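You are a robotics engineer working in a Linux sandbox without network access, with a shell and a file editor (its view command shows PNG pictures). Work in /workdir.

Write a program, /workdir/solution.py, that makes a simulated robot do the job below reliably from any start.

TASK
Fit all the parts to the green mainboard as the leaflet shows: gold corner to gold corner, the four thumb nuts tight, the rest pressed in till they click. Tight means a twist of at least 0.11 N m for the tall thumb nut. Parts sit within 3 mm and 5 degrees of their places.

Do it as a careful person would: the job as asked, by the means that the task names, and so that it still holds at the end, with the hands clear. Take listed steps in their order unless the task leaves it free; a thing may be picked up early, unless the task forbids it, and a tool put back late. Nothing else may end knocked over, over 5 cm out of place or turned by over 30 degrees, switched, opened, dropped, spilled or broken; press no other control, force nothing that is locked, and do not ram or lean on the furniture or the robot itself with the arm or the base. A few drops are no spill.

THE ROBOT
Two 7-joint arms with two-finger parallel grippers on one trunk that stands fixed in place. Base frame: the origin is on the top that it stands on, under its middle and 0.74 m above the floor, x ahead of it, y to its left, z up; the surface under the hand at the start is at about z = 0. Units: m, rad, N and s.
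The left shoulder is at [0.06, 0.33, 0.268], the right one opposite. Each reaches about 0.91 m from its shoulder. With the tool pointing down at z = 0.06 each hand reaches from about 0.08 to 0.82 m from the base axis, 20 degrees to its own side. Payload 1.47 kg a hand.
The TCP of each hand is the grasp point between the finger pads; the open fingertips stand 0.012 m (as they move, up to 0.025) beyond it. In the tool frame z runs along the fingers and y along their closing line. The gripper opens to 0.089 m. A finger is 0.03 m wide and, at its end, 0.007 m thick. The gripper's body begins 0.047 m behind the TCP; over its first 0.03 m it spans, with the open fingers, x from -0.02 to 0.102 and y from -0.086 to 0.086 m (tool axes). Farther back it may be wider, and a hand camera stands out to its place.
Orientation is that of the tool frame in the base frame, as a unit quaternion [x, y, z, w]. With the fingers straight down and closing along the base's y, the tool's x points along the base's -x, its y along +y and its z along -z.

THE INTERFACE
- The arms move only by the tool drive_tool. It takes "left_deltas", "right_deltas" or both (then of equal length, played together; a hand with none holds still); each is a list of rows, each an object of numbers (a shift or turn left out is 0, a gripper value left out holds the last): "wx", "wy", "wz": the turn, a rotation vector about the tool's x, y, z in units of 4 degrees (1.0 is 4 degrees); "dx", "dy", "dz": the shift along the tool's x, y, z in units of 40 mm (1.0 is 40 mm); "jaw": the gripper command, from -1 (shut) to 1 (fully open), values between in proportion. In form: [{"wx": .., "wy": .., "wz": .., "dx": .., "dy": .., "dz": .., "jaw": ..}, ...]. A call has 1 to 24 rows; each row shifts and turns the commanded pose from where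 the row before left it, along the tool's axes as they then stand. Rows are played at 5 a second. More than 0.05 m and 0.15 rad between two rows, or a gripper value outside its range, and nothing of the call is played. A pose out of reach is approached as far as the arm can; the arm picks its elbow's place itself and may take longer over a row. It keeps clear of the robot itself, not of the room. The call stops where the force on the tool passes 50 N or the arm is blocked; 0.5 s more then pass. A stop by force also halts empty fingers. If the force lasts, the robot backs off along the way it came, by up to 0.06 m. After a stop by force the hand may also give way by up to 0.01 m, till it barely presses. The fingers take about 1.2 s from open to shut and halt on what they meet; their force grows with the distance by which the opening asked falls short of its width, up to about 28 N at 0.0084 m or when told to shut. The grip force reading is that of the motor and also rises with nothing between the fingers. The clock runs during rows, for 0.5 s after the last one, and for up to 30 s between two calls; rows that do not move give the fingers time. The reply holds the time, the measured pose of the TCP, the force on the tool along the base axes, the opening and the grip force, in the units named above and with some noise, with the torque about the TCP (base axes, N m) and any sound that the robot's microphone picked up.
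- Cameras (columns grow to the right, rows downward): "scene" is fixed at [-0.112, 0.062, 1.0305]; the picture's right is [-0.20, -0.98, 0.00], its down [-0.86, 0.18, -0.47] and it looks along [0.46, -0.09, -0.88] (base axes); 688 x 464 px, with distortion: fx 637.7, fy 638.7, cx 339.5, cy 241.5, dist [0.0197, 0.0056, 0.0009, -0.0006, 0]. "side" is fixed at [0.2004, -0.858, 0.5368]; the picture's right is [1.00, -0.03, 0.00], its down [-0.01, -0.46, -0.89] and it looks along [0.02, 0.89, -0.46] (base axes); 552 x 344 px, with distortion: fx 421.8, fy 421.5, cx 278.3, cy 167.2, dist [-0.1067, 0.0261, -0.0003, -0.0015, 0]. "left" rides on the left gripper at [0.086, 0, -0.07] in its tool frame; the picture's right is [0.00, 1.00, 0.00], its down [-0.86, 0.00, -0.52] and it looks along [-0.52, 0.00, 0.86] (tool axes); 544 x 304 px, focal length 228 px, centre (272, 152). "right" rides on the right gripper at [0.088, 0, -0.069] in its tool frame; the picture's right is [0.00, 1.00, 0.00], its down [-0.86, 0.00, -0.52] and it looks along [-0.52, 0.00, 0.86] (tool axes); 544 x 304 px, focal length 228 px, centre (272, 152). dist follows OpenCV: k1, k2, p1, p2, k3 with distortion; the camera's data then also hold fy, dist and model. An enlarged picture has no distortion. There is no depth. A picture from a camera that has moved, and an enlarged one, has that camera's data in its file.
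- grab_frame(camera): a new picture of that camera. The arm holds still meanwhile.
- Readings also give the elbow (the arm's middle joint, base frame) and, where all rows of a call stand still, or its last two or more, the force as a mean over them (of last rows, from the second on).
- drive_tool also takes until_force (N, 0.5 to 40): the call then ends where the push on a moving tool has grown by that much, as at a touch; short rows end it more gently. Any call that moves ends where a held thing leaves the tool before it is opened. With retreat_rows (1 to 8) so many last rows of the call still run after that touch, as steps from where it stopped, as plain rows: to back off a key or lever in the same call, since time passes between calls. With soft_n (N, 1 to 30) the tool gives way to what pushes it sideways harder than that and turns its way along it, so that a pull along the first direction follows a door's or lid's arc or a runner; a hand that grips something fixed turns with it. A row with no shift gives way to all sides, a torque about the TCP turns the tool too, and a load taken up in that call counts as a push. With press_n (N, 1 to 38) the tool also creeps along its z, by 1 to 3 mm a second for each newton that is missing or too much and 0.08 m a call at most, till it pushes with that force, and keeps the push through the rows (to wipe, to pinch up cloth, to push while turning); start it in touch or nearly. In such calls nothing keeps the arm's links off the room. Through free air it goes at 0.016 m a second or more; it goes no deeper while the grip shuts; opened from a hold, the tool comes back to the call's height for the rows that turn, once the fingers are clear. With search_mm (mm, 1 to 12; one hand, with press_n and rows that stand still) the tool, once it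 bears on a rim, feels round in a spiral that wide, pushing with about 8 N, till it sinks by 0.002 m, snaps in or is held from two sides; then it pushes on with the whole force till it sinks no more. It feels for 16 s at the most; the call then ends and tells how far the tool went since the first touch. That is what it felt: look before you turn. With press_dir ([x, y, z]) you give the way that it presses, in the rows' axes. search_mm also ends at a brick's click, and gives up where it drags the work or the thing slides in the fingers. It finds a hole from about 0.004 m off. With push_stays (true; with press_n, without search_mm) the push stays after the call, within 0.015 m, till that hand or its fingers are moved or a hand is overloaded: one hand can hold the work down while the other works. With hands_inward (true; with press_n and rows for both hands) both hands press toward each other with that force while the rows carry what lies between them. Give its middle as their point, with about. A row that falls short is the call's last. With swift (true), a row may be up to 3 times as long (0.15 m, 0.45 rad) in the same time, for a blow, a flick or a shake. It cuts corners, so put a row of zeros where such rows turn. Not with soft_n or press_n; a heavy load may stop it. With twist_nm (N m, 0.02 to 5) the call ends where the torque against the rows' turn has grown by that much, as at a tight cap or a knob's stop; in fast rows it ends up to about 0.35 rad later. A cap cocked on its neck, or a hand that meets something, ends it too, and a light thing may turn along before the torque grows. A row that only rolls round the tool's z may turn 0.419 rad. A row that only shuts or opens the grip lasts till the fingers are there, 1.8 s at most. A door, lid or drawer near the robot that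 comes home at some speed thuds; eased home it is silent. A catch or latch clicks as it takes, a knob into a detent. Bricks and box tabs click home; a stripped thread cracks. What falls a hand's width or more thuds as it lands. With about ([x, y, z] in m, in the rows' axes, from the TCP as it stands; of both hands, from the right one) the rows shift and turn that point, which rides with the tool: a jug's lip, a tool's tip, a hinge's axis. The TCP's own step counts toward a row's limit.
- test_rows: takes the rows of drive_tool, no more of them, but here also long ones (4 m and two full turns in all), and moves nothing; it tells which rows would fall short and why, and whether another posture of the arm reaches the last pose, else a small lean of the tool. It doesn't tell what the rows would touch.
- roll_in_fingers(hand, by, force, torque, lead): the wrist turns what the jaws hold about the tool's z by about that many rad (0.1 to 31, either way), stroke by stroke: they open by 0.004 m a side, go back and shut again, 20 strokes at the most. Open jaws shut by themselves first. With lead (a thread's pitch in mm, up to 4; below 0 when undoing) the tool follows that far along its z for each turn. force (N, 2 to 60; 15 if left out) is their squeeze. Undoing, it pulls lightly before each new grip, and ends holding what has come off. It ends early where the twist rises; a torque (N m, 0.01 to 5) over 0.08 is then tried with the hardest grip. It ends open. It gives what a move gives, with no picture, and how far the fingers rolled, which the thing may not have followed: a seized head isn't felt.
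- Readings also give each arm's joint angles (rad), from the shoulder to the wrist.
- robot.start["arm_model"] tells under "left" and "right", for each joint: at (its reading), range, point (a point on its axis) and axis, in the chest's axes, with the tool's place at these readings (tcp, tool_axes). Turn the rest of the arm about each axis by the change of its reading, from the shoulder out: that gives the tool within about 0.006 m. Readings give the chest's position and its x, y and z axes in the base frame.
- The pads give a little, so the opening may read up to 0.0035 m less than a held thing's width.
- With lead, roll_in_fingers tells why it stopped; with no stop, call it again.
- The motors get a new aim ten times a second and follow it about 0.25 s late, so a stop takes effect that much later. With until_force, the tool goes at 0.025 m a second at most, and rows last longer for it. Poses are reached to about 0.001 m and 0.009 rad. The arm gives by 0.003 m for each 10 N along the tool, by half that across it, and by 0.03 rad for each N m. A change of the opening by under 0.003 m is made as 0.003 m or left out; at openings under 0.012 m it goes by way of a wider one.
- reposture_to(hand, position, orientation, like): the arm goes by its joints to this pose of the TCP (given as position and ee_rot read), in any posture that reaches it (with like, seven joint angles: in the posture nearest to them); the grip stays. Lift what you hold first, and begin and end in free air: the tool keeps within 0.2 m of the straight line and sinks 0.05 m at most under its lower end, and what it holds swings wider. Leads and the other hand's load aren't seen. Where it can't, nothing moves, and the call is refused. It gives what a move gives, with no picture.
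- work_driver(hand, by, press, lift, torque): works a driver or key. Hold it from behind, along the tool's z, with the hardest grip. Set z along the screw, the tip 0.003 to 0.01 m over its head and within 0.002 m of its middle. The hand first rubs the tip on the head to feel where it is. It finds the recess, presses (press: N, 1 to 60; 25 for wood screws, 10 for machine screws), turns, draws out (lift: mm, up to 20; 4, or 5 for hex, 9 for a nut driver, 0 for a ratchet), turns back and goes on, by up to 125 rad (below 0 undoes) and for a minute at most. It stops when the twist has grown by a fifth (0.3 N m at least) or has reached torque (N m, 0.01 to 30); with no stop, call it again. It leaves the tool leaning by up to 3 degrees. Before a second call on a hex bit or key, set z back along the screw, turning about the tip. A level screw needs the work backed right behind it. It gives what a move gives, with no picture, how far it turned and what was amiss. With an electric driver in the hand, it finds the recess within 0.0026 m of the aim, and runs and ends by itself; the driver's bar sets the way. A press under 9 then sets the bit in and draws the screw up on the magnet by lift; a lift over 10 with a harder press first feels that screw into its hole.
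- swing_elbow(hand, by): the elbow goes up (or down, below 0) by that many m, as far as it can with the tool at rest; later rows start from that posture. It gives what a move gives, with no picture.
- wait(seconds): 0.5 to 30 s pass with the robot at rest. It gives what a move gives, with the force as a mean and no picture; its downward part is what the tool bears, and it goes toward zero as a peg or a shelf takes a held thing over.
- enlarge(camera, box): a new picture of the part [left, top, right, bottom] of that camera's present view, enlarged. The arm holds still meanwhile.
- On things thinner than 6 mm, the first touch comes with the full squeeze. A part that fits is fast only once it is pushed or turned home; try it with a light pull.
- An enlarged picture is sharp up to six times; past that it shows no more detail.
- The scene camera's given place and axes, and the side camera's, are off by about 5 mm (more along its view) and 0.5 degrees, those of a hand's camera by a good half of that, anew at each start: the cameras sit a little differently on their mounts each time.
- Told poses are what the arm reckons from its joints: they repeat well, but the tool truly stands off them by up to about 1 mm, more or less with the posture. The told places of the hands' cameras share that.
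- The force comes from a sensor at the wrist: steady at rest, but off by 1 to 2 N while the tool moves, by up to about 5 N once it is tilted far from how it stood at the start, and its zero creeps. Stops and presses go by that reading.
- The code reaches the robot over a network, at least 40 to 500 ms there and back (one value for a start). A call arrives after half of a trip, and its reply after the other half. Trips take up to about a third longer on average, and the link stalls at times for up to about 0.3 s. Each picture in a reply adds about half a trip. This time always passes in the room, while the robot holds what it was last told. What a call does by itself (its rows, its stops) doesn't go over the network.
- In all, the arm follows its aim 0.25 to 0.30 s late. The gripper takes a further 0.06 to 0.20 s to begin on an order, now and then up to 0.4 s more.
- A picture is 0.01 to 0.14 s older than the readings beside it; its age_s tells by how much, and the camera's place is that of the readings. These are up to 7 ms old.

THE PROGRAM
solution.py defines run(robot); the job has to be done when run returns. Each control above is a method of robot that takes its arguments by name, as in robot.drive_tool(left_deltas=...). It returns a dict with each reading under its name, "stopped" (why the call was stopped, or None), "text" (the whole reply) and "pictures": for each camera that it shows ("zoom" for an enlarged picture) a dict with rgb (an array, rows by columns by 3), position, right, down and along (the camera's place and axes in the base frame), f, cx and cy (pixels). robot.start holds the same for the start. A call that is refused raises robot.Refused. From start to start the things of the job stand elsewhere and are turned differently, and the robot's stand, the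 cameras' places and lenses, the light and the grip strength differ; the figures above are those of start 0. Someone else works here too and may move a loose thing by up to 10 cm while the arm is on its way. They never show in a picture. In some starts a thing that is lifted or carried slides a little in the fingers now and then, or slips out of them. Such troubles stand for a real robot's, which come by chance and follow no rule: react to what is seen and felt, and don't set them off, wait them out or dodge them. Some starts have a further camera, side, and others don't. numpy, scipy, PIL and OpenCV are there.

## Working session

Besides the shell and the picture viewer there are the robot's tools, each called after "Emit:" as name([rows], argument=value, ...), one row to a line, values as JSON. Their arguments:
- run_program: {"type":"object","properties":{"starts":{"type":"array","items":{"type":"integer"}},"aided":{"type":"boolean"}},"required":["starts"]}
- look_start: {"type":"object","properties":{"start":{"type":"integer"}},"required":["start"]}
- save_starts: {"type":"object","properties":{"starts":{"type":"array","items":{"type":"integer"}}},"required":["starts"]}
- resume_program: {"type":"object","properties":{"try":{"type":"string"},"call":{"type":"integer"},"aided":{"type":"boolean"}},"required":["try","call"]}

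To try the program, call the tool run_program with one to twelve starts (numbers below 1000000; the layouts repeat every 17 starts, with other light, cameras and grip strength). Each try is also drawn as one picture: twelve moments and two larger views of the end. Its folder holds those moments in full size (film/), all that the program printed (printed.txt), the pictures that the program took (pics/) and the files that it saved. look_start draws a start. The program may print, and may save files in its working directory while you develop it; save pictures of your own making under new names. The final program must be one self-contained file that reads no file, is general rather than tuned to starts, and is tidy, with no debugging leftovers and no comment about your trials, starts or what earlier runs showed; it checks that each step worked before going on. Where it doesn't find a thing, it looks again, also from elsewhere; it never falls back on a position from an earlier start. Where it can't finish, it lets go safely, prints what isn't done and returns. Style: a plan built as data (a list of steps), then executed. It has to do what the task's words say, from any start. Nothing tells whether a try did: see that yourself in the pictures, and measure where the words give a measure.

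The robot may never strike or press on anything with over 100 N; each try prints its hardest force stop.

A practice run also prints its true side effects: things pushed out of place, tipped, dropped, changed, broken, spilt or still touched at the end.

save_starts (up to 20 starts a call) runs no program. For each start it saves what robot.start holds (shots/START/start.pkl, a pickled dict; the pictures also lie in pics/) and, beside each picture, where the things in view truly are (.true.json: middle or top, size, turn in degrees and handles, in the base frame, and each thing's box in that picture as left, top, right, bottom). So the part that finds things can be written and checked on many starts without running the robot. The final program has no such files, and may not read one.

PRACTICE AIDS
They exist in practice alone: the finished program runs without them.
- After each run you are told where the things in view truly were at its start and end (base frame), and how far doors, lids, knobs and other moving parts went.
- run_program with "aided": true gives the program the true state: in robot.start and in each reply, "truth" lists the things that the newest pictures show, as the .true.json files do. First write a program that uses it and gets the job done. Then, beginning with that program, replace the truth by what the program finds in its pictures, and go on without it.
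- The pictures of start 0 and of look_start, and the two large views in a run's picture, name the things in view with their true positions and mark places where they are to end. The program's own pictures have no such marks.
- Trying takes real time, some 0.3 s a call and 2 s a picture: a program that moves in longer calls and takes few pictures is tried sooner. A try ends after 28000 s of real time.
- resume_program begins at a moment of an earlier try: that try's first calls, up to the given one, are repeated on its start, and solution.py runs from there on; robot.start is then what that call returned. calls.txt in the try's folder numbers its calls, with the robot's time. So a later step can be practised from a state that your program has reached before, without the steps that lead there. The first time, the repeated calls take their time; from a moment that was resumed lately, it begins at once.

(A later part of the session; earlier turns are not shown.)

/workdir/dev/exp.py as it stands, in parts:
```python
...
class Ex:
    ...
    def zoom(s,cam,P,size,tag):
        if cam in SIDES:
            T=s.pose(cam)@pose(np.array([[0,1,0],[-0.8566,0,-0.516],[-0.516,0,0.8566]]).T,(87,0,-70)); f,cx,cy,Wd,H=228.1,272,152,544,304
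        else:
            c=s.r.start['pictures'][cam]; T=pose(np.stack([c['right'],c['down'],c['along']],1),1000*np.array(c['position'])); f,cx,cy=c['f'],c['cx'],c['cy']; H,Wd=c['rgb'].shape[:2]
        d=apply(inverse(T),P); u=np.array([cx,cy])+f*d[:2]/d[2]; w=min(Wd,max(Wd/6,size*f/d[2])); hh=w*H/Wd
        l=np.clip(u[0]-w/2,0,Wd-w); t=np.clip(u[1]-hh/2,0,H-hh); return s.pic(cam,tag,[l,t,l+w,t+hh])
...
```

Emit:
run_program(starts=[120,121,122,123,124,125,126,127,128,129])

```text
start 120: the program ran to its end; ended at 6116 s after 3053 calls; force stops 0; side effects: none; picture: runs/029_start120/film.png
truly, at the start (base frame, m): copper heat sink middle [0.265, -0.088, 0.027], turned -90.0 degrees; new processor middle [0.24, 0.399, 0.024], turned -90.0 degrees; tall thumb nut middle [0.167, -0.025, 0.009], turned -179.0 degrees; tall thumb nut middle [0.147, -0.152, 0.01], turned -8.0 degrees; tall thumb nut middle [0.153, -0.199, 0.009], turned 102.0 degrees; tall thumb nut middle [0.181, -0.095, 0.009], turned 68.0 degrees; red memory stick middle [0.272, 0.272, 0.028], turned -90.0 degrees; red memory stick middle [0.272, 0.3, 0.028], turned -90.0 degrees; red memory stick middle [0.272, 0.328, 0.028], turned -90.0 degrees; red memory stick middle [0.272, 0.356, 0.028], turned -90.0 degrees; graphics card middle [0.373, 0.34, 0.047], turned -90.0 degrees; network card middle [0.435, 0.412, 0.02], turned 112.0 degrees; narrow heat sink middle [0.34, -0.069, 0.016], turned -77.0 degrees; blue heat sink middle [0.345, -0.164, 0.02], turned -90.0 degrees; boot module middle [0.405, -0.064, 0.031], turned -90.0 degrees; security module middle [0.44, -0.07, 0.015], turned -14.0 degrees
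truly, at the end (base frame, m): copper heat sink middle [0.274, 0.076, 0.051], turned -91.0 degrees; new processor middle [0.275, 0.076, 0.034], turned -91.0 degrees; tall thumb nut middle [0.246, 0.11, 0.064], turned 15.0 degrees; tall thumb nut middle [0.303, 0.041, 0.064], turned -107.0 degrees; tall thumb nut middle [0.304, 0.109, 0.064], turned -148.0 degrees; tall thumb nut middle [0.245, 0.042, 0.064], turned 13.0 degrees; red memory stick middle [0.277, 0.14, 0.045], turned -91.0 degrees; red memory stick middle [0.283, 0.168, 0.038], turned 89.0 degrees; red memory stick middle [0.332, -0.174, 0.018], turned -48.0 degrees; red memory stick middle [0.282, 0.235, 0.026], turned 89.0 degrees; graphics card middle [0.373, 0.337, 0.047], turned -91.0 degrees; network card middle [0.434, 0.408, 0.02], turned 111.0 degrees; narrow heat sink middle [0.216, 0.076, 0.04], turned -90.0 degrees; blue heat sink middle [0.382, 0.156, 0.039], turned -90.0 degrees; boot module middle [0.399, -0.067, 0.031], turned -92.0 degrees; security module middle [0.434, -0.07, 0.015], turned -23.0 degrees
it was seen
setback: the memory stick is not where it was seen
setback: the memory stick does not go in
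setback: the memory stick does not go in
setback: the memory stick does not go in
setback: the memory stick does not go in
setback: the memory stick does not go in
setback: the memory stick does not go in
setback: the memory stick does not sit in its place
setback: the fingers did not get round the memory stick
setback: the fingers did not get round the memory stick
setback: the fingers did not get round the memory stick
setback: the fingers did not get round the memory stick
setback: the memory stick had to be moved to a place with more room
setback: the memory stick slipped out of the fingers
setback: the memory stick is not where it was seen
setback: the memory stick slipped out of the fingers
setback: the memory stick does not go in
setback: the memory stick does not go in
setback: the memory stick cannot be made out in the fingers
setback: the memory stick is not where it was seen
setback: the memory stick does not go in
setback: the memory stick has been put down, to be taken anew
setback: the memory stick is not where it was seen
setback: the fingers cannot get at the memory stick
setback: the fingers cannot get at the memory stick
setback: the fingers cannot get at the memory stick
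setback: the memory stick does not sit in its place
setback: the fingers cannot get at the memory stick
setback: the fingers cannot get at the memory stick
setback: the fingers cannot get at the memory stick
setback: the fingers cannot get at the memory stick
setback: the fingers cannot get at the memory stick
setback: the fingers cannot get at the memory stick
setback: the memory stick is not where it was seen
setback: the fingers did not get round the memory stick
setback: the fingers did not get round the memory stick
setback: the fingers did not get round the memory stick
setback: the fingers did not get round the memory stick
setback: the memory stick is not where it was seen
setback: the fingers cannot get at the memory stick
setback: the memory stick is not where it was seen
setback: the memory stick is not where it was seen
setback: the fingers cannot get at the memory stick
setback: the fingers cannot get at the memory stick
setback: the fingers cannot get at the memory stick
setback: the fingers did not get round the memory stick
not done: memory stick, memory stick, memory stick, security module, licence key, beeper, boot module, graphics card, network card

start 121: the program ran to its end; ended at 2328 s after 932 calls; force stops 0; side effects: none; picture: runs/029_start121/film.png
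truly, at the start (base frame, m): copper heat sink middle [0.215, -0.138, 0.027], turned -90.0 degrees; new processor middle [0.19, 0.349, 0.024], turned -90.0 degrees; tall thumb nut middle [0.097, -0.117, 0.009], turned -67.0 degrees; tall thumb nut middle [0.258, -0.253, 0.02], turned 160.0 degrees; tall thumb nut middle [0.215, -0.245, 0.02], turned 165.0 degrees; tall thumb nut middle [0.112, -0.155, 0.009], turned 63.0 degrees; red memory stick middle [0.222, 0.222, 0.028], turned -90.0 degrees; red memory stick middle [0.222, 0.25, 0.028], turned -90.0 degrees; red memory stick middle [0.222, 0.278, 0.028], turned -90.0 degrees; red memory stick middle [0.222, 0.306, 0.028], turned -90.0 degrees; graphics card middle [0.323, 0.29, 0.047], turned -90.0 degrees; network card middle [0.398, 0.349, 0.02], turned -64.0 degrees; narrow heat sink middle [0.295, -0.134, 0.021], turned -90.0 degrees; blue heat sink middle [0.405, -0.216, 0.017], turned -30.0 degrees; boot module middle [0.355, -0.114, 0.031], turned -90.0 degrees; security module middle [0.326, -0.194, 0.015], turned -80.0 degrees
truly, at the end (base frame, m): copper heat sink middle [0.229, 0.028, 0.051], turned -90.0 degrees; new processor middle [0.23, 0.028, 0.034], turned -89.0 degrees; tall thumb nut middle [0.201, 0.062, 0.064], turned 116.0 degrees; tall thumb nut middle [0.259, 0.062, 0.064], turned -79.0 degrees; tall thumb nut middle [0.259, -0.006, 0.064], turned -105.0 degrees; tall thumb nut middle [0.201, -0.006, 0.064], turned -139.0 degrees; red memory stick middle [0.232, 0.092, 0.045], turned -90.0 degrees; red memory stick middle [0.232, 0.116, 0.045], turned -90.0 degrees; red memory stick middle [0.232, 0.14, 0.045], turned -90.0 degrees; red memory stick middle [0.232, 0.164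, 0.045], turned -90.0 degrees; graphics card middle [0.301, 0.009, 0.064], turned -90.0 degrees; network card middle [0.339, -0.024, 0.059], turned -90.0 degrees; narrow heat sink middle [0.171, 0.027, 0.04], turned -90.0 degrees; blue heat sink middle [0.336, 0.11, 0.039], turned -89.0 degrees; boot module middle [0.326, 0.159, 0.048], turned -89.0 degrees; security module middle [0.367, 0.008, 0.044], turned -90.0 degrees
setback: the security module has been put down, to be taken anew
all parts are fitted

start 122: the program ran to its end; ended at 2741 s after 1083 calls; force stops 0; side effects: none; picture: runs/029_start122/film.png
truly, at the start (base frame, m): copper heat sink middle [0.209, -0.158, 0.027], turned 89.0 degrees; new processor middle [0.19, 0.349, 0.024], turned -90.0 degrees; tall thumb nut middle [0.102, 0.01, 0.009], turned -118.0 degrees; tall thumb nut middle [0.121, -0.111, 0.009], turned -116.0 degrees; tall thumb nut middle [0.118, -0.074, 0.01], turned -128.0 degrees; tall thumb nut middle [0.234, -0.28, 0.013], turned -107.0 degrees; red memory stick middle [0.222, 0.222, 0.028], turned -90.0 degrees; red memory stick middle [0.222, 0.25, 0.028], turned -90.0 degrees; red memory stick middle [0.222, 0.278, 0.028], turned -90.0 degrees; red memory stick middle [0.222, 0.306, 0.028], turned -90.0 degrees; graphics card middle [0.323, 0.29, 0.047], turned -90.0 degrees; network card middle [0.371, 0.286, 0.042], turned -90.0 degrees; narrow heat sink middle [0.295, -0.134, 0.021], turned -90.0 degrees; blue heat sink middle [0.293, -0.23, 0.02], turned -115.0 degrees; boot module middle [0.355, -0.114, 0.031], turned -90.0 degrees; security module middle [0.322, -0.162, 0.015], turned 104.0 degrees
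truly, at the end (base frame, m): copper heat sink middle [0.23, 0.029, 0.051], turned 90.0 degrees; tall thumb nut middle [0.201, 0.063, 0.064], turned 46.0 degrees; tall thumb nut middle [0.259, -0.005, 0.064], turned -172.0 degrees; tall thumb nut middle [0.201, -0.005, 0.064], turned 130.0 degrees; tall thumb nut middle [0.259, 0.063, 0.064], turned 130.0 degrees; red memory stick middle [0.232, 0.093, 0.045], turned -90.0 degrees; red memory stick middle [0.232, 0.141, 0.045], turned -90.0 degrees; red memory stick middle [0.232, 0.165, 0.045], turned -90.0 degrees; red memory stick middle [0.232, 0.117, 0.045], turned -90.0 degrees; graphics card middle [0.3, 0.01, 0.064], turned -90.0 degrees; network card middle [0.339, -0.022, 0.059], turned -89.0 degrees; narrow heat sink middle [0.171, 0.029, 0.04], turned -90.0 degrees; blue heat sink middle [0.336, 0.111, 0.039], turned -90.0 degrees; boot module middle [0.325, 0.16, 0.048], turned -90.0 degrees; security module middle [0.367, 0.009, 0.045], turned -91.0 degrees; licence key middle [0.364, 0.055, 0.052], turned -92.0 degrees
setback: the part has turned in the fingers
setback: the part has turned in the fingers
setback: the left arm has taken another posture than planned
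setback: the part has turned in the fingers
setback: the beeper has shifted in the fingers
setback: the beeper has been put down, to be taken anew
setback: the beeper has been put down, to be taken anew
all parts are fitted

start 123: the program ran to its end; ended at 2561 s after 1034 calls; force stops 0; side effects: none; picture: runs/029_start123/film.png
truly, at the start (base frame, m): copper heat sink middle [0.265, -0.088, 0.027], turned -90.0 degrees; new processor middle [0.24, 0.399, 0.024], turned -90.0 degrees; tall thumb nut middle [0.172, -0.133, 0.009], turned 35.0 degrees; tall thumb nut middle [0.161, -0.235, 0.009], turned -146.0 degrees; tall thumb nut middle [0.149, -0.002, 0.009], turned 23.0 degrees; tall thumb nut middle [0.15, -0.083, 0.009], turned -9.0 degrees; red memory stick middle [0.272, 0.272, 0.028], turned -90.0 degrees; red memory stick middle [0.272, 0.3, 0.028], turned -90.0 degrees; red memory stick middle [0.272, 0.328, 0.028], turned -90.0 degrees; red memory stick middle [0.272, 0.356, 0.028], turned -90.0 degrees; graphics card middle [0.373, 0.34, 0.047], turned -90.0 degrees; network card middle [0.421, 0.336, 0.042], turned -90.0 degrees; narrow heat sink middle [0.374, -0.084, 0.016], turned -94.0 degrees; blue heat sink middle [0.458, -0.134, 0.016], turned 25.0 degrees; boot module middle [0.405, -0.064, 0.031], turned -90.0 degrees; security module middle [0.452, -0.084, 0.012], turned 118.0 degrees
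truly, at the end (base frame, m): copper heat sink middle [0.28, 0.078, 0.051], turned -90.0 degrees; new processor middle [0.281, 0.079, 0.034], turned -90.0 degrees; tall thumb nut middle [0.251, 0.045, 0.064], turned 143.0 degrees; tall thumb nut middle [0.252, 0.113, 0.064], turned 22.0 degrees; tall thumb nut middle [0.31, 0.113, 0.064], turned 180.0 degrees; tall thumb nut middle [0.309, 0.045, 0.064], turned -77.0 degrees; red memory stick middle [0.283, 0.191, 0.045], turned -90.0 degrees; red memory stick middle [0.283, 0.167, 0.045], turned -90.0 degrees; red memory stick middle [0.283, 0.215, 0.045], turned -90.0 degrees; red memory stick middle [0.283, 0.143, 0.045], turned -90.0 degrees; graphics card middle [0.351, 0.06, 0.064], turned -90.0 degrees; network card middle [0.389, 0.027, 0.059], turned -90.0 degrees; narrow heat sink middle [0.222, 0.079, 0.04], turned -90.0 degrees; blue heat sink middle [0.387, 0.161, 0.039], turned 91.0 degrees; boot module middle [0.376, 0.21, 0.048], turned -89.0 degrees; security module middle [0.417, 0.058, 0.044], turned -90.0 degrees
setback: the robot refused reposture_to: it found no way there; nothing moved
setback: the thumb nut slipped out of the fingers
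setback: the thumb nut is not where it was seen
all parts are fitted

start 124: the program ran to its end; ended at 2778 s after 1079 calls; force stops 0; side effects: none; picture: runs/029_start124/film.png
truly, at the start (base frame, m): copper heat sink middle [0.215, -0.138, 0.027], turned -90.0 degrees; new processor middle [0.19, 0.349, 0.024], turned -90.0 degrees; tall thumb nut middle [0.135, -0.128, 0.013], turned 148.0 degrees; tall thumb nut middle [0.117, -0.242, 0.009], turned -2.0 degrees; tall thumb nut middle [0.195, -0.229, 0.02], turned -147.0 degrees; tall thumb nut middle [0.125, -0.194, 0.009], turned 49.0 degrees; red memory stick middle [0.222, 0.222, 0.028], turned -90.0 degrees; red memory stick middle [0.222, 0.25, 0.028], turned -90.0 degrees; red memory stick middle [0.222, 0.278, 0.028], turned -90.0 degrees; red memory stick middle [0.222, 0.306, 0.028], turned -90.0 degrees; graphics card middle [0.323, 0.29, 0.047], turned -90.0 degrees; network card middle [0.371, 0.286, 0.042], turned -90.0 degrees; narrow heat sink middle [0.3, -0.216, 0.016], turned 63.0 degrees; blue heat sink middle [0.405, -0.2, 0.017], turned -50.0 degrees; boot module middle [0.355, -0.114, 0.031], turned -90.0 degrees; security module middle [0.326, -0.108, 0.015], turned -159.0 degrees
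truly, at the end (base frame, m): copper heat sink middle [0.23, 0.027, 0.051], turned -89.0 degrees; tall thumb nut middle [0.201, 0.061, 0.064], turned -21.0 degrees; tall thumb nut middle [0.259, 0.061, 0.064], turned 175.0 degrees; tall thumb nut middle [0.259, -0.007, 0.064], turned 170.0 degrees; tall thumb nut middle [0.201, -0.007, 0.064], turned -150.0 degrees; red memory stick middle [0.232, 0.091, 0.045], turned -90.0 degrees; red memory stick middle [0.231, 0.139, 0.045], turned -90.0 degrees; red memory stick middle [0.231, 0.115, 0.045], turned -90.0 degrees; red memory stick middle [0.231, 0.163, 0.045], turned -90.0 degrees; graphics card middle [0.3, 0.009, 0.064], turned -90.0 degrees; network card middle [0.339, -0.024, 0.059], turned -90.0 degrees; narrow heat sink middle [0.171, 0.027, 0.04], turned -90.0 degrees; blue heat sink middle [0.335, 0.11, 0.039], turned -89.0 degrees; boot module middle [0.325, 0.159, 0.048], turned -91.0 degrees; security module middle [0.367, 0.008, 0.044], turned -89.0 degrees; licence key middle [0.364, 0.054, 0.052], turned -90.0 degrees
setback: the thumb nut has been put down, to be taken anew
setback: the fingers did not get round the security module
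setback: the fingers did not get round the security module
setback: the security module has been put down, to be taken anew
setback: the beeper has been put down, to be taken anew
all parts are fitted

start 125: the program ran to its end; ended at 3133 s after 1262 calls; force stops 1, the hardest at 52 N; side effects: none; picture: runs/029_start125/film.png
truly, at the start (base frame, m): copper heat sink middle [0.101, -0.19, 0.017], turned 48.0 degrees; new processor middle [0.19, 0.349, 0.024], turned -90.0 degrees; tall thumb nut middle [0.217, -0.164, 0.02], turned 169.0 degrees; tall thumb nut middle [0.21, -0.283, 0.009], turned -178.0 degrees; tall thumb nut middle [0.095, -0.023, 0.009], turned 51.0 degrees; tall thumb nut middle [0.193, -0.108, 0.02], turned -133.0 degrees; red memory stick middle [0.222, 0.222, 0.028], turned -90.0 degrees; red memory stick middle [0.222, 0.25, 0.028], turned -90.0 degrees; red memory stick middle [0.222, 0.278, 0.028], turned -90.0 degrees; red memory stick middle [0.222, 0.306, 0.028], turned -90.0 degrees; graphics card middle [0.323, 0.29, 0.047], turned -90.0 degrees; network card middle [0.371, 0.286, 0.042], turned -90.0 degrees; narrow heat sink middle [0.295, -0.134, 0.021], turned -90.0 degrees; blue heat sink middle [0.295, -0.214, 0.02], turned -90.0 degrees; boot module middle [0.355, -0.114, 0.031], turned -90.0 degrees; security module middle [0.407, -0.223, 0.011], turned 61.0 degrees
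truly, at the end (base frame, m): copper heat sink middle [0.229, 0.03, 0.051], turned -90.0 degrees; tall thumb nut middle [0.259, -0.004, 0.064], turned -94.0 degrees; tall thumb nut middle [0.259, 0.064, 0.064], turned 169.0 degrees; tall thumb nut middle [0.201, -0.004, 0.064], turned 68.0 degrees; tall thumb nut middle [0.201, 0.064, 0.064], turned 42.0 degrees; red memory stick middle [0.232, 0.118, 0.045], turned -90.0 degrees; red memory stick middle [0.232, 0.094, 0.045], turned -90.0 degrees; red memory stick middle [0.231, 0.142, 0.045], turned -90.0 degrees; red memory stick middle [0.221, 0.201, 0.02], turned -94.0 degrees; graphics card middle [0.324, 0.29, 0.047], turned -90.0 degrees; network card middle [0.371, 0.286, 0.042], turned -90.0 degrees; narrow heat sink middle [0.171, 0.03, 0.04], turned -90.0 degrees; blue heat sink middle [0.336, 0.112, 0.039], turned 90.0 degrees; boot module middle [0.355, -0.114, 0.031], turned -90.0 degrees; security module middle [0.41, -0.222, 0.009], turned 53.0 degrees; licence key middle [0.355, -0.202, 0.034], turned -90.0 degrees
setback: the fingers cannot get at the thumb nut
setback: the fingers cannot get at the thumb nut
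setback: the fingers did not get round the memory stick
setback: the memory stick slipped out of the fingers
setback: the memory stick slipped out of the fingers
setback: the fingers cannot get at the memory stick
setback: the fingers cannot get at the memory stick
setback: the memory stick is not where it was seen
setback: the fingers cannot get at the memory stick
setback: the fingers cannot get at the memory stick
setback: the memory stick is not where it was seen
setback: the memory stick had to be moved to a place with more room
setback: the memory stick is not where it was seen
setback: the fingers cannot get at the memory stick
setback: the fingers cannot get at the memory stick
setback: the fingers cannot get at the memory stick
setback: the memory stick is not where it was seen
setback: the memory stick is not to be found
setback: the fingers cannot get at the memory stick
setback: the fingers cannot get at the memory stick
setback: the fingers cannot get at the memory stick
setback: the fingers cannot get at the memory stick
setback: the fingers cannot get at the memory stick
not done: memory stick, security module, licence key, beeper, boot module, graphics card, network card

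start 126: the program ran to its end; ended at 3016 s after 1033 calls; force stops 0; side effects: none; picture: runs/029_start126/film.png
truly, at the start (base frame, m): copper heat sink middle [0.265, -0.088, 0.027], turned -90.0 degrees; new processor middle [0.24, 0.399, 0.024], turned -90.0 degrees; tall thumb nut middle [0.248, -0.233, 0.013], turned -122.0 degrees; tall thumb nut middle [0.163, -0.12, 0.009], turned 128.0 degrees; tall thumb nut middle [0.192, -0.232, 0.009], turned -171.0 degrees; tall thumb nut middle [0.168, -0.015, 0.009], turned 133.0 degrees; red memory stick middle [0.272, 0.272, 0.028], turned -90.0 degrees; red memory stick middle [0.272, 0.3, 0.028], turned -90.0 degrees; red memory stick middle [0.272, 0.328, 0.028], turned -90.0 degrees; red memory stick middle [0.272, 0.356, 0.028], turned -90.0 degrees; graphics card middle [0.373, 0.34, 0.047], turned -90.0 degrees; network card middle [0.421, 0.336, 0.042], turned -90.0 degrees; narrow heat sink middle [0.359, -0.12, 0.016], turned 31.0 degrees; blue heat sink middle [0.456, -0.099, 0.015], turned 90.0 degrees; boot module middle [0.405, -0.064, 0.031], turned -90.0 degrees; security module middle [0.372, -0.196, 0.015], turned -65.0 degrees
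truly, at the end (base frame, m): copper heat sink middle [0.279, 0.077, 0.051], turned -90.0 degrees; tall thumb nut middle [0.251, 0.112, 0.064], turned -12.0 degrees; tall thumb nut middle [0.309, 0.044, 0.064], turned -132.0 degrees; tall thumb nut middle [0.251, 0.044, 0.064], turned -94.0 degrees; tall thumb nut middle [0.309, 0.112, 0.064], turned 113.0 degrees; red memory stick middle [0.282, 0.142, 0.045], turned -90.0 degrees; red memory stick middle [0.282, 0.166, 0.045], turned -90.0 degrees; red memory stick middle [0.282, 0.19, 0.045], turned -90.0 degrees; red memory stick middle [0.282, 0.214, 0.045], turned -90.0 degrees; graphics card middle [0.35, 0.059, 0.064], turned -90.0 degrees; network card middle [0.389, 0.026, 0.059], turned -90.0 degrees; narrow heat sink middle [0.221, 0.078, 0.04], turned 90.0 degrees; blue heat sink middle [0.386, 0.16, 0.039], turned 90.0 degrees; boot module middle [0.376, 0.208, 0.048], turned -90.0 degrees; security module middle [0.417, 0.058, 0.045], turned 88.0 degrees; licence key middle [0.414, 0.104, 0.052], turned 88.0 degrees
setback: the fingers did not get round the security module
setback: the part has turned in the fingers
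setback: the part has turned in the fingers
setback: the licence key does not go home
setback: the beeper has been put down, to be taken anew
all parts are fitted

start 127: the program ran to its end; ended at 2556 s after 986 calls; force stops 0; side effects: none; picture: runs/029_start127/film.png
truly, at the start (base frame, m): copper heat sink middle [0.177, -0.193, 0.021], turned 56.0 degrees; new processor middle [0.24, 0.299, 0.024], turned -90.0 degrees; tall thumb nut middle [0.146, -0.3, 0.009], turned 86.0 degrees; tall thumb nut middle [0.139, -0.054, 0.009], turned 41.0 degrees; tall thumb nut middle [0.241, -0.294, 0.02], turned -136.0 degrees; tall thumb nut middle [0.164, -0.006, 0.009], turned 165.0 degrees; red memory stick middle [0.272, 0.172, 0.028], turned -90.0 degrees; red memory stick middle [0.272, 0.2, 0.028], turned -90.0 degrees; red memory stick middle [0.272, 0.228, 0.028], turned -90.0 degrees; red memory stick middle [0.272, 0.256, 0.028], turned -90.0 degrees; graphics card middle [0.373, 0.24, 0.047], turned -90.0 degrees; network card middle [0.453, 0.294, 0.018], turned 109.0 degrees; narrow heat sink middle [0.458, -0.179, 0.006], turned -90.0 degrees; blue heat sink middle [0.345, -0.264, 0.02], turned -90.0 degrees; boot module middle [0.405, -0.164, 0.031], turned -90.0 degrees; security module middle [0.454, -0.29, 0.01], turned -101.0 degrees
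truly, at the end (base frame, m): copper heat sink middle [0.279, -0.021, 0.051], turned -90.0 degrees; new processor middle [0.279, -0.022, 0.034], turned -90.0 degrees; tall thumb nut middle [0.25, -0.056, 0.064], turned 71.0 degrees; tall thumb nut middle [0.308, -0.056, 0.064], turned -89.0 degrees; tall thumb nut middle [0.251, 0.012, 0.064], turned 164.0 degrees; tall thumb nut middle [0.309, 0.012, 0.064], turned 129.0 degrees; red memory stick middle [0.282, 0.066, 0.045], turned -90.0 degrees; red memory stick middle [0.282, 0.042, 0.045], turned -90.0 degrees; red memory stick middle [0.282, 0.114, 0.045], turned -90.0 degrees; red memory stick middle [0.282, 0.09, 0.045], turned -90.0 degrees; graphics card middle [0.35, -0.04, 0.064], turned -90.0 degrees; network card middle [0.388, -0.073, 0.059], turned -90.0 degrees; narrow heat sink middle [0.22, -0.022, 0.04], turned 90.0 degrees; blue heat sink middle [0.386, 0.06, 0.039], turned -90.0 degrees; boot module middle [0.375, 0.109, 0.048], turned -88.0 degrees; security module middle [0.416, -0.042, 0.045], turned -88.0 degrees
setback: the fingers did not get round the thumb nut
setback: the fingers did not get round the thumb nut
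setback: the fingers did not get round the thumb nut
setback: the security module had to be moved to a place with more room
all parts are fitted

start 128: the program ran to its end; ended at 2605 s after 991 calls; force stops 0; side effects: none; picture: runs/029_start128/film.png
truly, at the start (base frame, m): copper heat sink middle [0.215, -0.138, 0.027], turned -90.0 degrees; new processor middle [0.19, 0.349, 0.024], turned -90.0 degrees; tall thumb nut middle [0.229, -0.215, 0.02], turned -104.0 degrees; tall thumb nut middle [0.121, -0.185, 0.009], turned -54.0 degrees; tall thumb nut middle [0.139, -0.23, 0.02], turned -109.0 degrees; tall thumb nut middle [0.092, -0.141, 0.009], turned 8.0 degrees; red memory stick middle [0.222, 0.222, 0.028], turned -90.0 degrees; red memory stick middle [0.222, 0.25, 0.028], turned -90.0 degrees; red memory stick middle [0.222, 0.278, 0.028], turned -90.0 degrees; red memory stick middle [0.222, 0.306, 0.028], turned -90.0 degrees; graphics card middle [0.323, 0.29, 0.047], turned -90.0 degrees; network card middle [0.371, 0.286, 0.042], turned -90.0 degrees; narrow heat sink middle [0.409, -0.134, 0.012], turned -61.0 degrees; blue heat sink middle [0.295, -0.214, 0.02], turned -90.0 degrees; boot module middle [0.355, -0.114, 0.031], turned -90.0 degrees; security module middle [0.317, -0.114, 0.015], turned 29.0 degrees
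truly, at the end (base frame, m): copper heat sink middle [0.229, 0.027, 0.051], turned -90.0 degrees; new processor middle [0.23, 0.028, 0.034], turned -90.0 degrees; tall thumb nut middle [0.259, -0.006, 0.064], turned -95.0 degrees; tall thumb nut middle [0.259, 0.062, 0.064], turned 168.0 degrees; tall thumb nut middle [0.201, 0.062, 0.064], turned -142.0 degrees; tall thumb nut middle [0.201, -0.006, 0.064], turned 114.0 degrees; red memory stick middle [0.232, 0.092, 0.045], turned -90.0 degrees; red memory stick middle [0.232, 0.116, 0.045], turned -90.0 degrees; red memory stick middle [0.232, 0.164, 0.045], turned -90.0 degrees; red memory stick middle [0.232, 0.14, 0.045], turned -90.0 degrees; graphics card middle [0.3, 0.009, 0.064], turned -90.0 degrees; network card middle [0.339, -0.024, 0.059], turned -90.0 degrees; narrow heat sink middle [0.171, 0.028, 0.04], turned 90.0 degrees; blue heat sink middle [0.336, 0.11, 0.039], turned 90.0 degrees; boot module middle [0.325, 0.159, 0.048], turned -90.0 degrees; security module middle [0.367, 0.008, 0.045], turned 90.0 degrees
setback: the fingers did not get round the processor
setback: the thumb nut is not where it was seen
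setback: the thumb nut has shifted in the fingers
setback: the thumb nut is not where it was seen
all parts are fitted

start 129: the program ran to its end; ended at 2351 s after 923 calls; force stops 0; side effects: none; picture: runs/029_start129/film.png
truly, at the start (base frame, m): copper heat sink middle [0.265, -0.238, 0.027], turned -90.0 degrees; new processor middle [0.24, 0.249, 0.024], turned -90.0 degrees; tall thumb nut middle [0.167, -0.282, 0.009], turned 4.0 degrees; tall thumb nut middle [0.238, -0.321, 0.02], turned 117.0 degrees; tall thumb nut middle [0.285, -0.306, 0.031], turned -90.0 degrees; tall thumb nut middle [0.159, -0.341, 0.009], turned 168.0 degrees; red memory stick middle [0.272, 0.122, 0.028], turned -90.0 degrees; red memory stick middle [0.272, 0.15, 0.028], turned -90.0 degrees; red memory stick middle [0.272, 0.178, 0.028], turned -90.0 degrees; red memory stick middle [0.272, 0.206, 0.028], turned -90.0 degrees; graphics card middle [0.373, 0.19, 0.047], turned -90.0 degrees; network card middle [0.48, 0.187, 0.01], turned -114.0 degrees; narrow heat sink middle [0.451, -0.312, 0.014], turned -110.0 degrees; blue heat sink middle [0.347, -0.235, 0.02], turned -55.0 degrees; boot module middle [0.405, -0.214, 0.031], turned -90.0 degrees; security module middle [0.452, -0.205, 0.012], turned 91.0 degrees
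truly, at the end (base frame, m): copper heat sink middle [0.28, -0.071, 0.051], turned -90.0 degrees; new processor middle [0.28, -0.071, 0.034], turned -90.0 degrees; tall thumb nut middle [0.309, -0.105, 0.064], turned -137.0 degrees; tall thumb nut middle [0.309, -0.037, 0.064], turned -11.0 degrees; tall thumb nut middle [0.251, -0.037, 0.064], turned -114.0 degrees; tall thumb nut middle [0.251, -0.105, 0.064], turned -39.0 degrees; red memory stick middle [0.282, 0.065, 0.045], turned -90.0 degrees; red memory stick middle [0.282, 0.041, 0.045], turned -90.0 degrees; red memory stick middle [0.282, 0.017, 0.045], turned -90.0 degrees; red memory stick middle [0.282, -0.007, 0.045], turned -90.0 degrees; graphics card middle [0.35, -0.09, 0.064], turned -90.0 degrees; network card middle [0.389, -0.123, 0.059], turned -90.0 degrees; narrow heat sink middle [0.221, -0.071, 0.04], turned 90.0 degrees; blue heat sink middle [0.386, 0.011, 0.039], turned -91.0 degrees; boot module middle [0.376, 0.06, 0.048], turned 90.0 degrees; security module middle [0.417, -0.091, 0.044], turned 87.0 degrees
setback: the thumb nut does not sit in its place
setback: the thumb nut is not where it was seen
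setback: the part has turned in the fingers
all parts are fitted
```

```bash
cd /workdir; nproc; head -14 runs/029_start120/printed.txt; head -3 runs/029_start120/calls.txt | cut -c1-250; for s in 120 121 125 129; do ls -l --time-style=full-iso runs/029_start$s/film.png | cut -c40-; done; cat sheet.py; ls runs/029_start120/pics | wc -l; ls runs/029_start125/pics | wc -l
```

```text
2
setback: the memory stick does not sit in its place
setback: the memory stick slipped out of the fingers
setback: the fingers did not get round the memory stick
setback: the fingers did not get round the memory stick
setback: the fingers did not get round the memory stick
setback: the fingers did not get round the memory stick
setback: the fingers did not get round the memory stick
setback: the fingers did not get round the memory stick
setback: the fingers did not get round the memory stick
setback: the fingers did not get round the memory stick
setback: the fingers did not get round the memory stick
setback: the fingers did not get round the memory stick
setback: the fingers did not get round the memory stick
setback: the memory stick is not where it was seen
1 1.1 s drive_tool
2 2.7 s drive_tool
3 6.4 s reposture_to
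1-01 00:00:00.000000000 +0000 runs/029_start120/film.png
1-01 00:00:00.000000000 +0000 runs/029_start121/film.png
1-01 00:00:00.000000000 +0000 runs/029_start125/film.png
1-01 00:00:00.000000000 +0000 runs/029_start129/film.png
import sys,glob,os,json
from PIL import Image, ImageDraw
run,a,b=sys.argv[1],int(sys.argv[2]),int(sys.argv[3]); cols=int(sys.argv[4]) if len(sys.argv)>4 else 5
fs=sorted(glob.glob(f'/workdir/runs/{run}/pics/*_zoom.png'),key=lambda f:int(os.path.basename(f).split('_')[0]))
sel=[f for f in fs if a<=int(os.path.basename(f).split('_')[0])<=b]
w=1600//cols; h=int(w*0.6)
W=Image.new('RGB',(1600,h*((len(sel)+cols-1)//cols)))
for i,f in enumerate(sel):
    im=Image.open(f).convert('RGB'); im.thumbnail((w,h)); ImageDraw.Draw(im).text((3,3),os.path.basename(f)[:4],fill=(255,255,0)); W.paste(im,((i%cols)*w,(i//cols)*h))
W.save('/workdir/v/a.png'); print(len(sel))
2092
844
```

View /workdir/runs/029_start125/film.png

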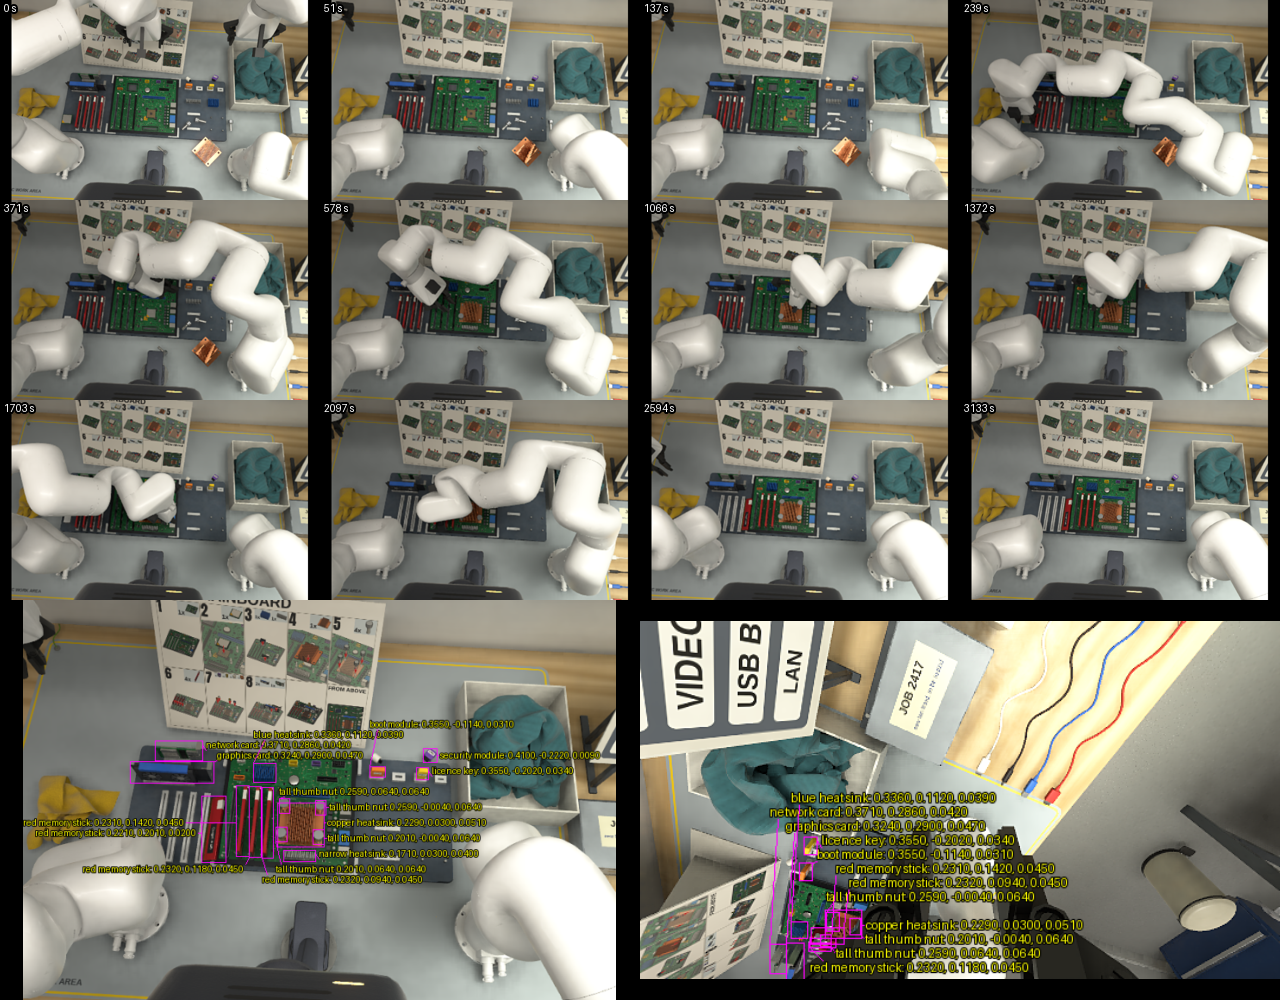

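```bash
cd /workdir; for s in 120 125; do echo == $s; grep -n roll_in runs/029_start$s/calls.txt | tail -1; grep -v -e drive_tool$ -e reposture_to$ -e enlarge$ -e grab_frame$ -e roll_in_fingers$ runs/029_start$s/calls.txt | head -20 | cut -c1-200; ls runs/029_start$s/pics | sed -n '400,404p'; done; ls runs/029_start120; python - <<'E'
import json,glob
f=sorted(glob.glob('/workdir/runs/029_start120/pics/*zoom.json'))[100]; print(f, open(f).read()[:600])
E
```

```text
== 120
471:471 1527.6 s roll_in_fingers
1463_zoom.png
1464_zoom.json
1464_zoom.png
1468_zoom.json
1468_zoom.png
== 125
554:554 1715.5 s roll_in_fingers
215_zoom.png
217_zoom.json
217_zoom.png
220_zoom.json
220_zoom.png
calls.txt
film
film.png
pics
printed.txt
solution.py
/workdir/runs/029_start120/pics/1185_zoom.json {"position": [0.2824, 0.435, 0.1363], "right": [0.9971, 0.0761, -0.0019], "down": [0.0132, -0.1486, 0.9888], "along": [0.0751, -0.986, -0.1492], "f": 565.1, "cx": 315.6, "cy": 220.5, "age_s": 0.125}
```

```bash
cd /workdir; python sheet.py 029_start120 476 600 7; cp v/a.png v/b.png; python sheet.py 029_start125 660 810 7
```

```text
33
38
```

View /workdir/v/b.png

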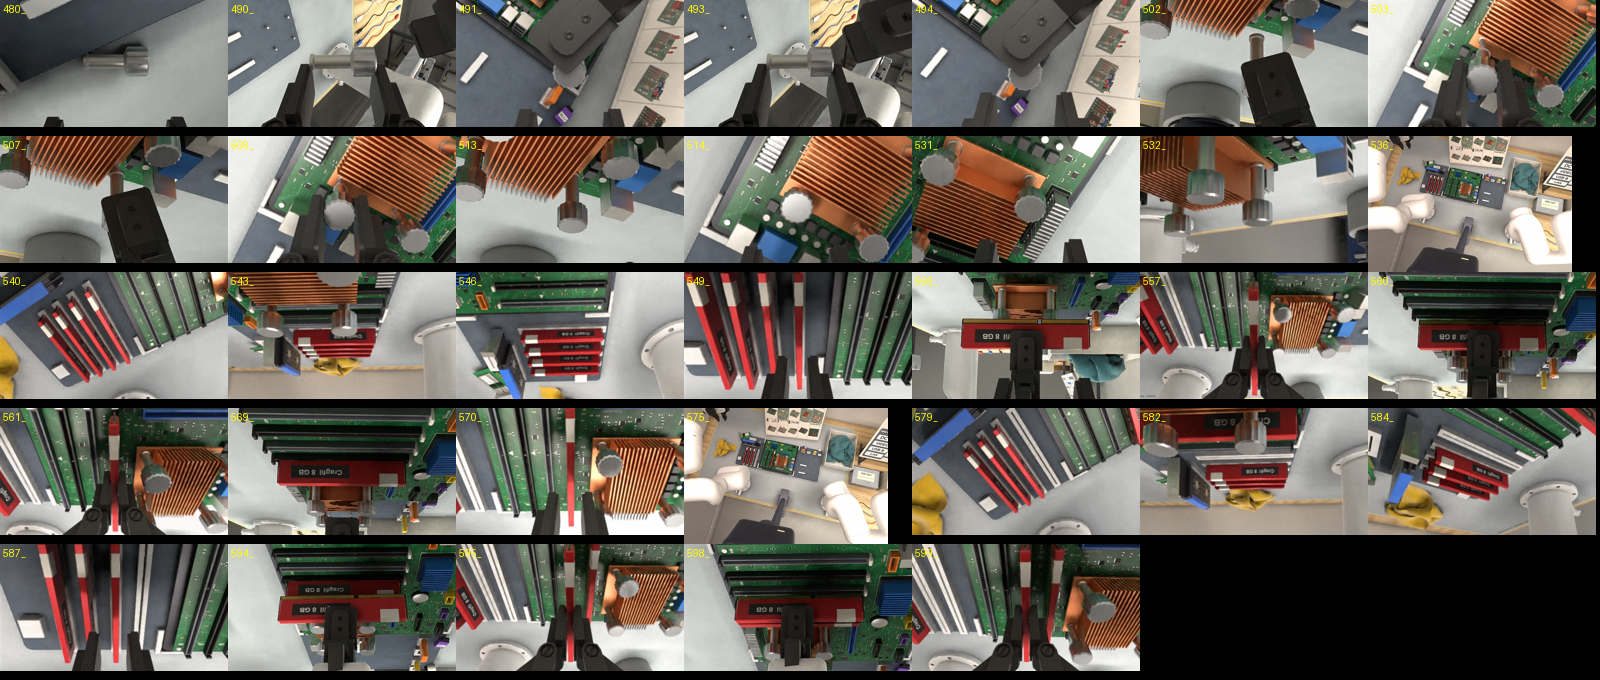

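View /workdir/v/a.png

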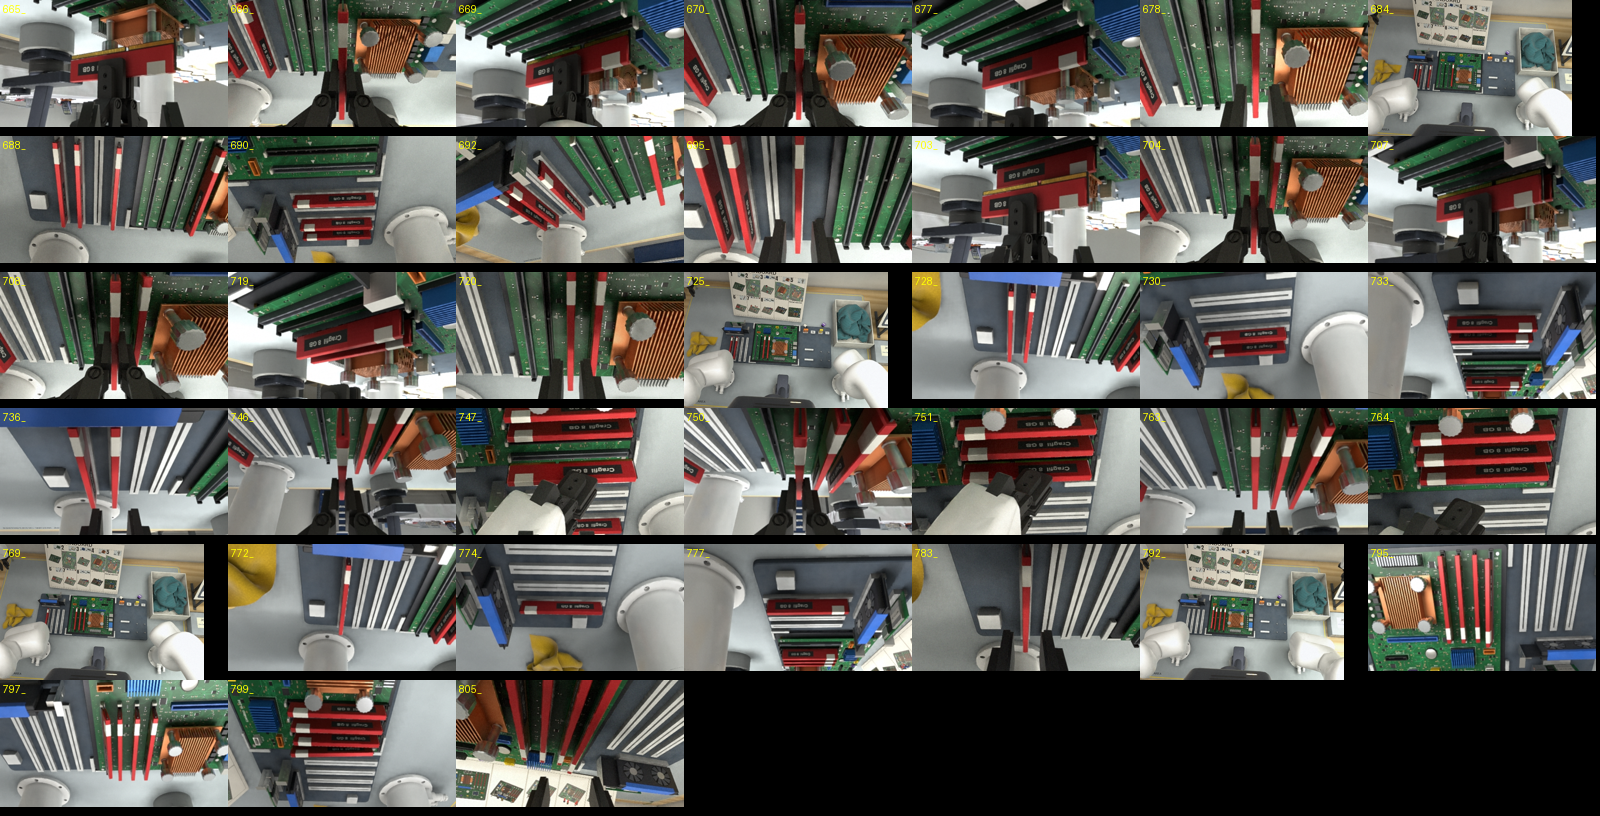

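```bash
cd /workdir; python sheet.py 029_start120 598 720 6; cp v/a.png v/b.png; python sheet.py 029_start125 783 900 6; sed -n '599,640p' runs/029_start120/calls.txt | awk '{printf "%s:%s:%s ",$1,$2,substr($4,1,5)}'; echo; sed -n '783,830p' runs/029_start125/calls.txt | awk '{printf "%s:%s:%s ",$1,$2,substr($4,1,5)}'
```

```text
31
45
599:1779.0:repos 600:1779.1:enlar 601:1783.2:drive 602:1785.8:repos 603:1788.5:repos 604:1790.1:repos 605:1792.5:repos 606:1792.7:enlar 607:1795.8:drive 608:1797.4:drive 609:1799.5:drive 610:1800.6:repos 611:1803.1:repos 612:1804.4:repos 613:1806.3:repos 614:1809.0:repos 615:1810.0:repos 616:1811.8:repos 617:1812.0:enlar 618:1813.7:repos 619:1813.9:enlar 620:1818.9:repos 621:1819.0:enlar 622:1822.6:drive 623:1824.8:repos 624:1825.0:enlar 625:1828.0:drive 626:1828.9:drive 627:1831.0:drive 628:1833.0:repos 629:1835.1:repos 630:1835.2:enlar 631:1837.1:repos 632:1837.4:enlar 633:1842.1:repos 634:1842.2:enlar 635:1846.6:drive 636:1849.6:repos 637:1853.3:repos 638:1855.9:repos 639:1858.6:repos 640:1858.7:enlar 
783:2194.8:repos 784:2194.9:enlar 785:2195.1:enlar 786:2195.2:enlar 787:2195.4:enlar 788:2195.5:enlar 789:2195.7:enlar 790:2195.8:enlar 791:2196.0:enlar 792:2196.1:enlar 793:2199.1:repos 794:2199.2:enlar 795:2202.1:repos 796:2204.2:repos 797:2204.3:enlar 798:2206.8:repos 799:2206.9:enlar 800:2210.3:repos 801:2212.7:repos 802:2212.8:enlar 803:2214.1:repos 804:2214.2:enlar 805:2216.7:repos 806:2218.9:repos 807:2219.0:enlar 808:2222.4:repos 809:2226.3:repos 810:2226.4:enlar 811:2230.1:repos 812:2232.4:repos 813:2232.5:enlar 814:2239.3:repos 815:2239.4:enlar 816:2242.3:repos 817:2244.5:repos 818:2244.6:enlar 819:2247.2:repos 820:2247.3:enlar 821:2250.8:repos 822:2253.2:repos 823:2253.3:enlar 824:2254.4:repos 825:2255.6:repos 826:2255.7:enlar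 827:2258.2:repos 828:2260.5:repos 829:2260.6:enlar 830:2264.0:repos 
```

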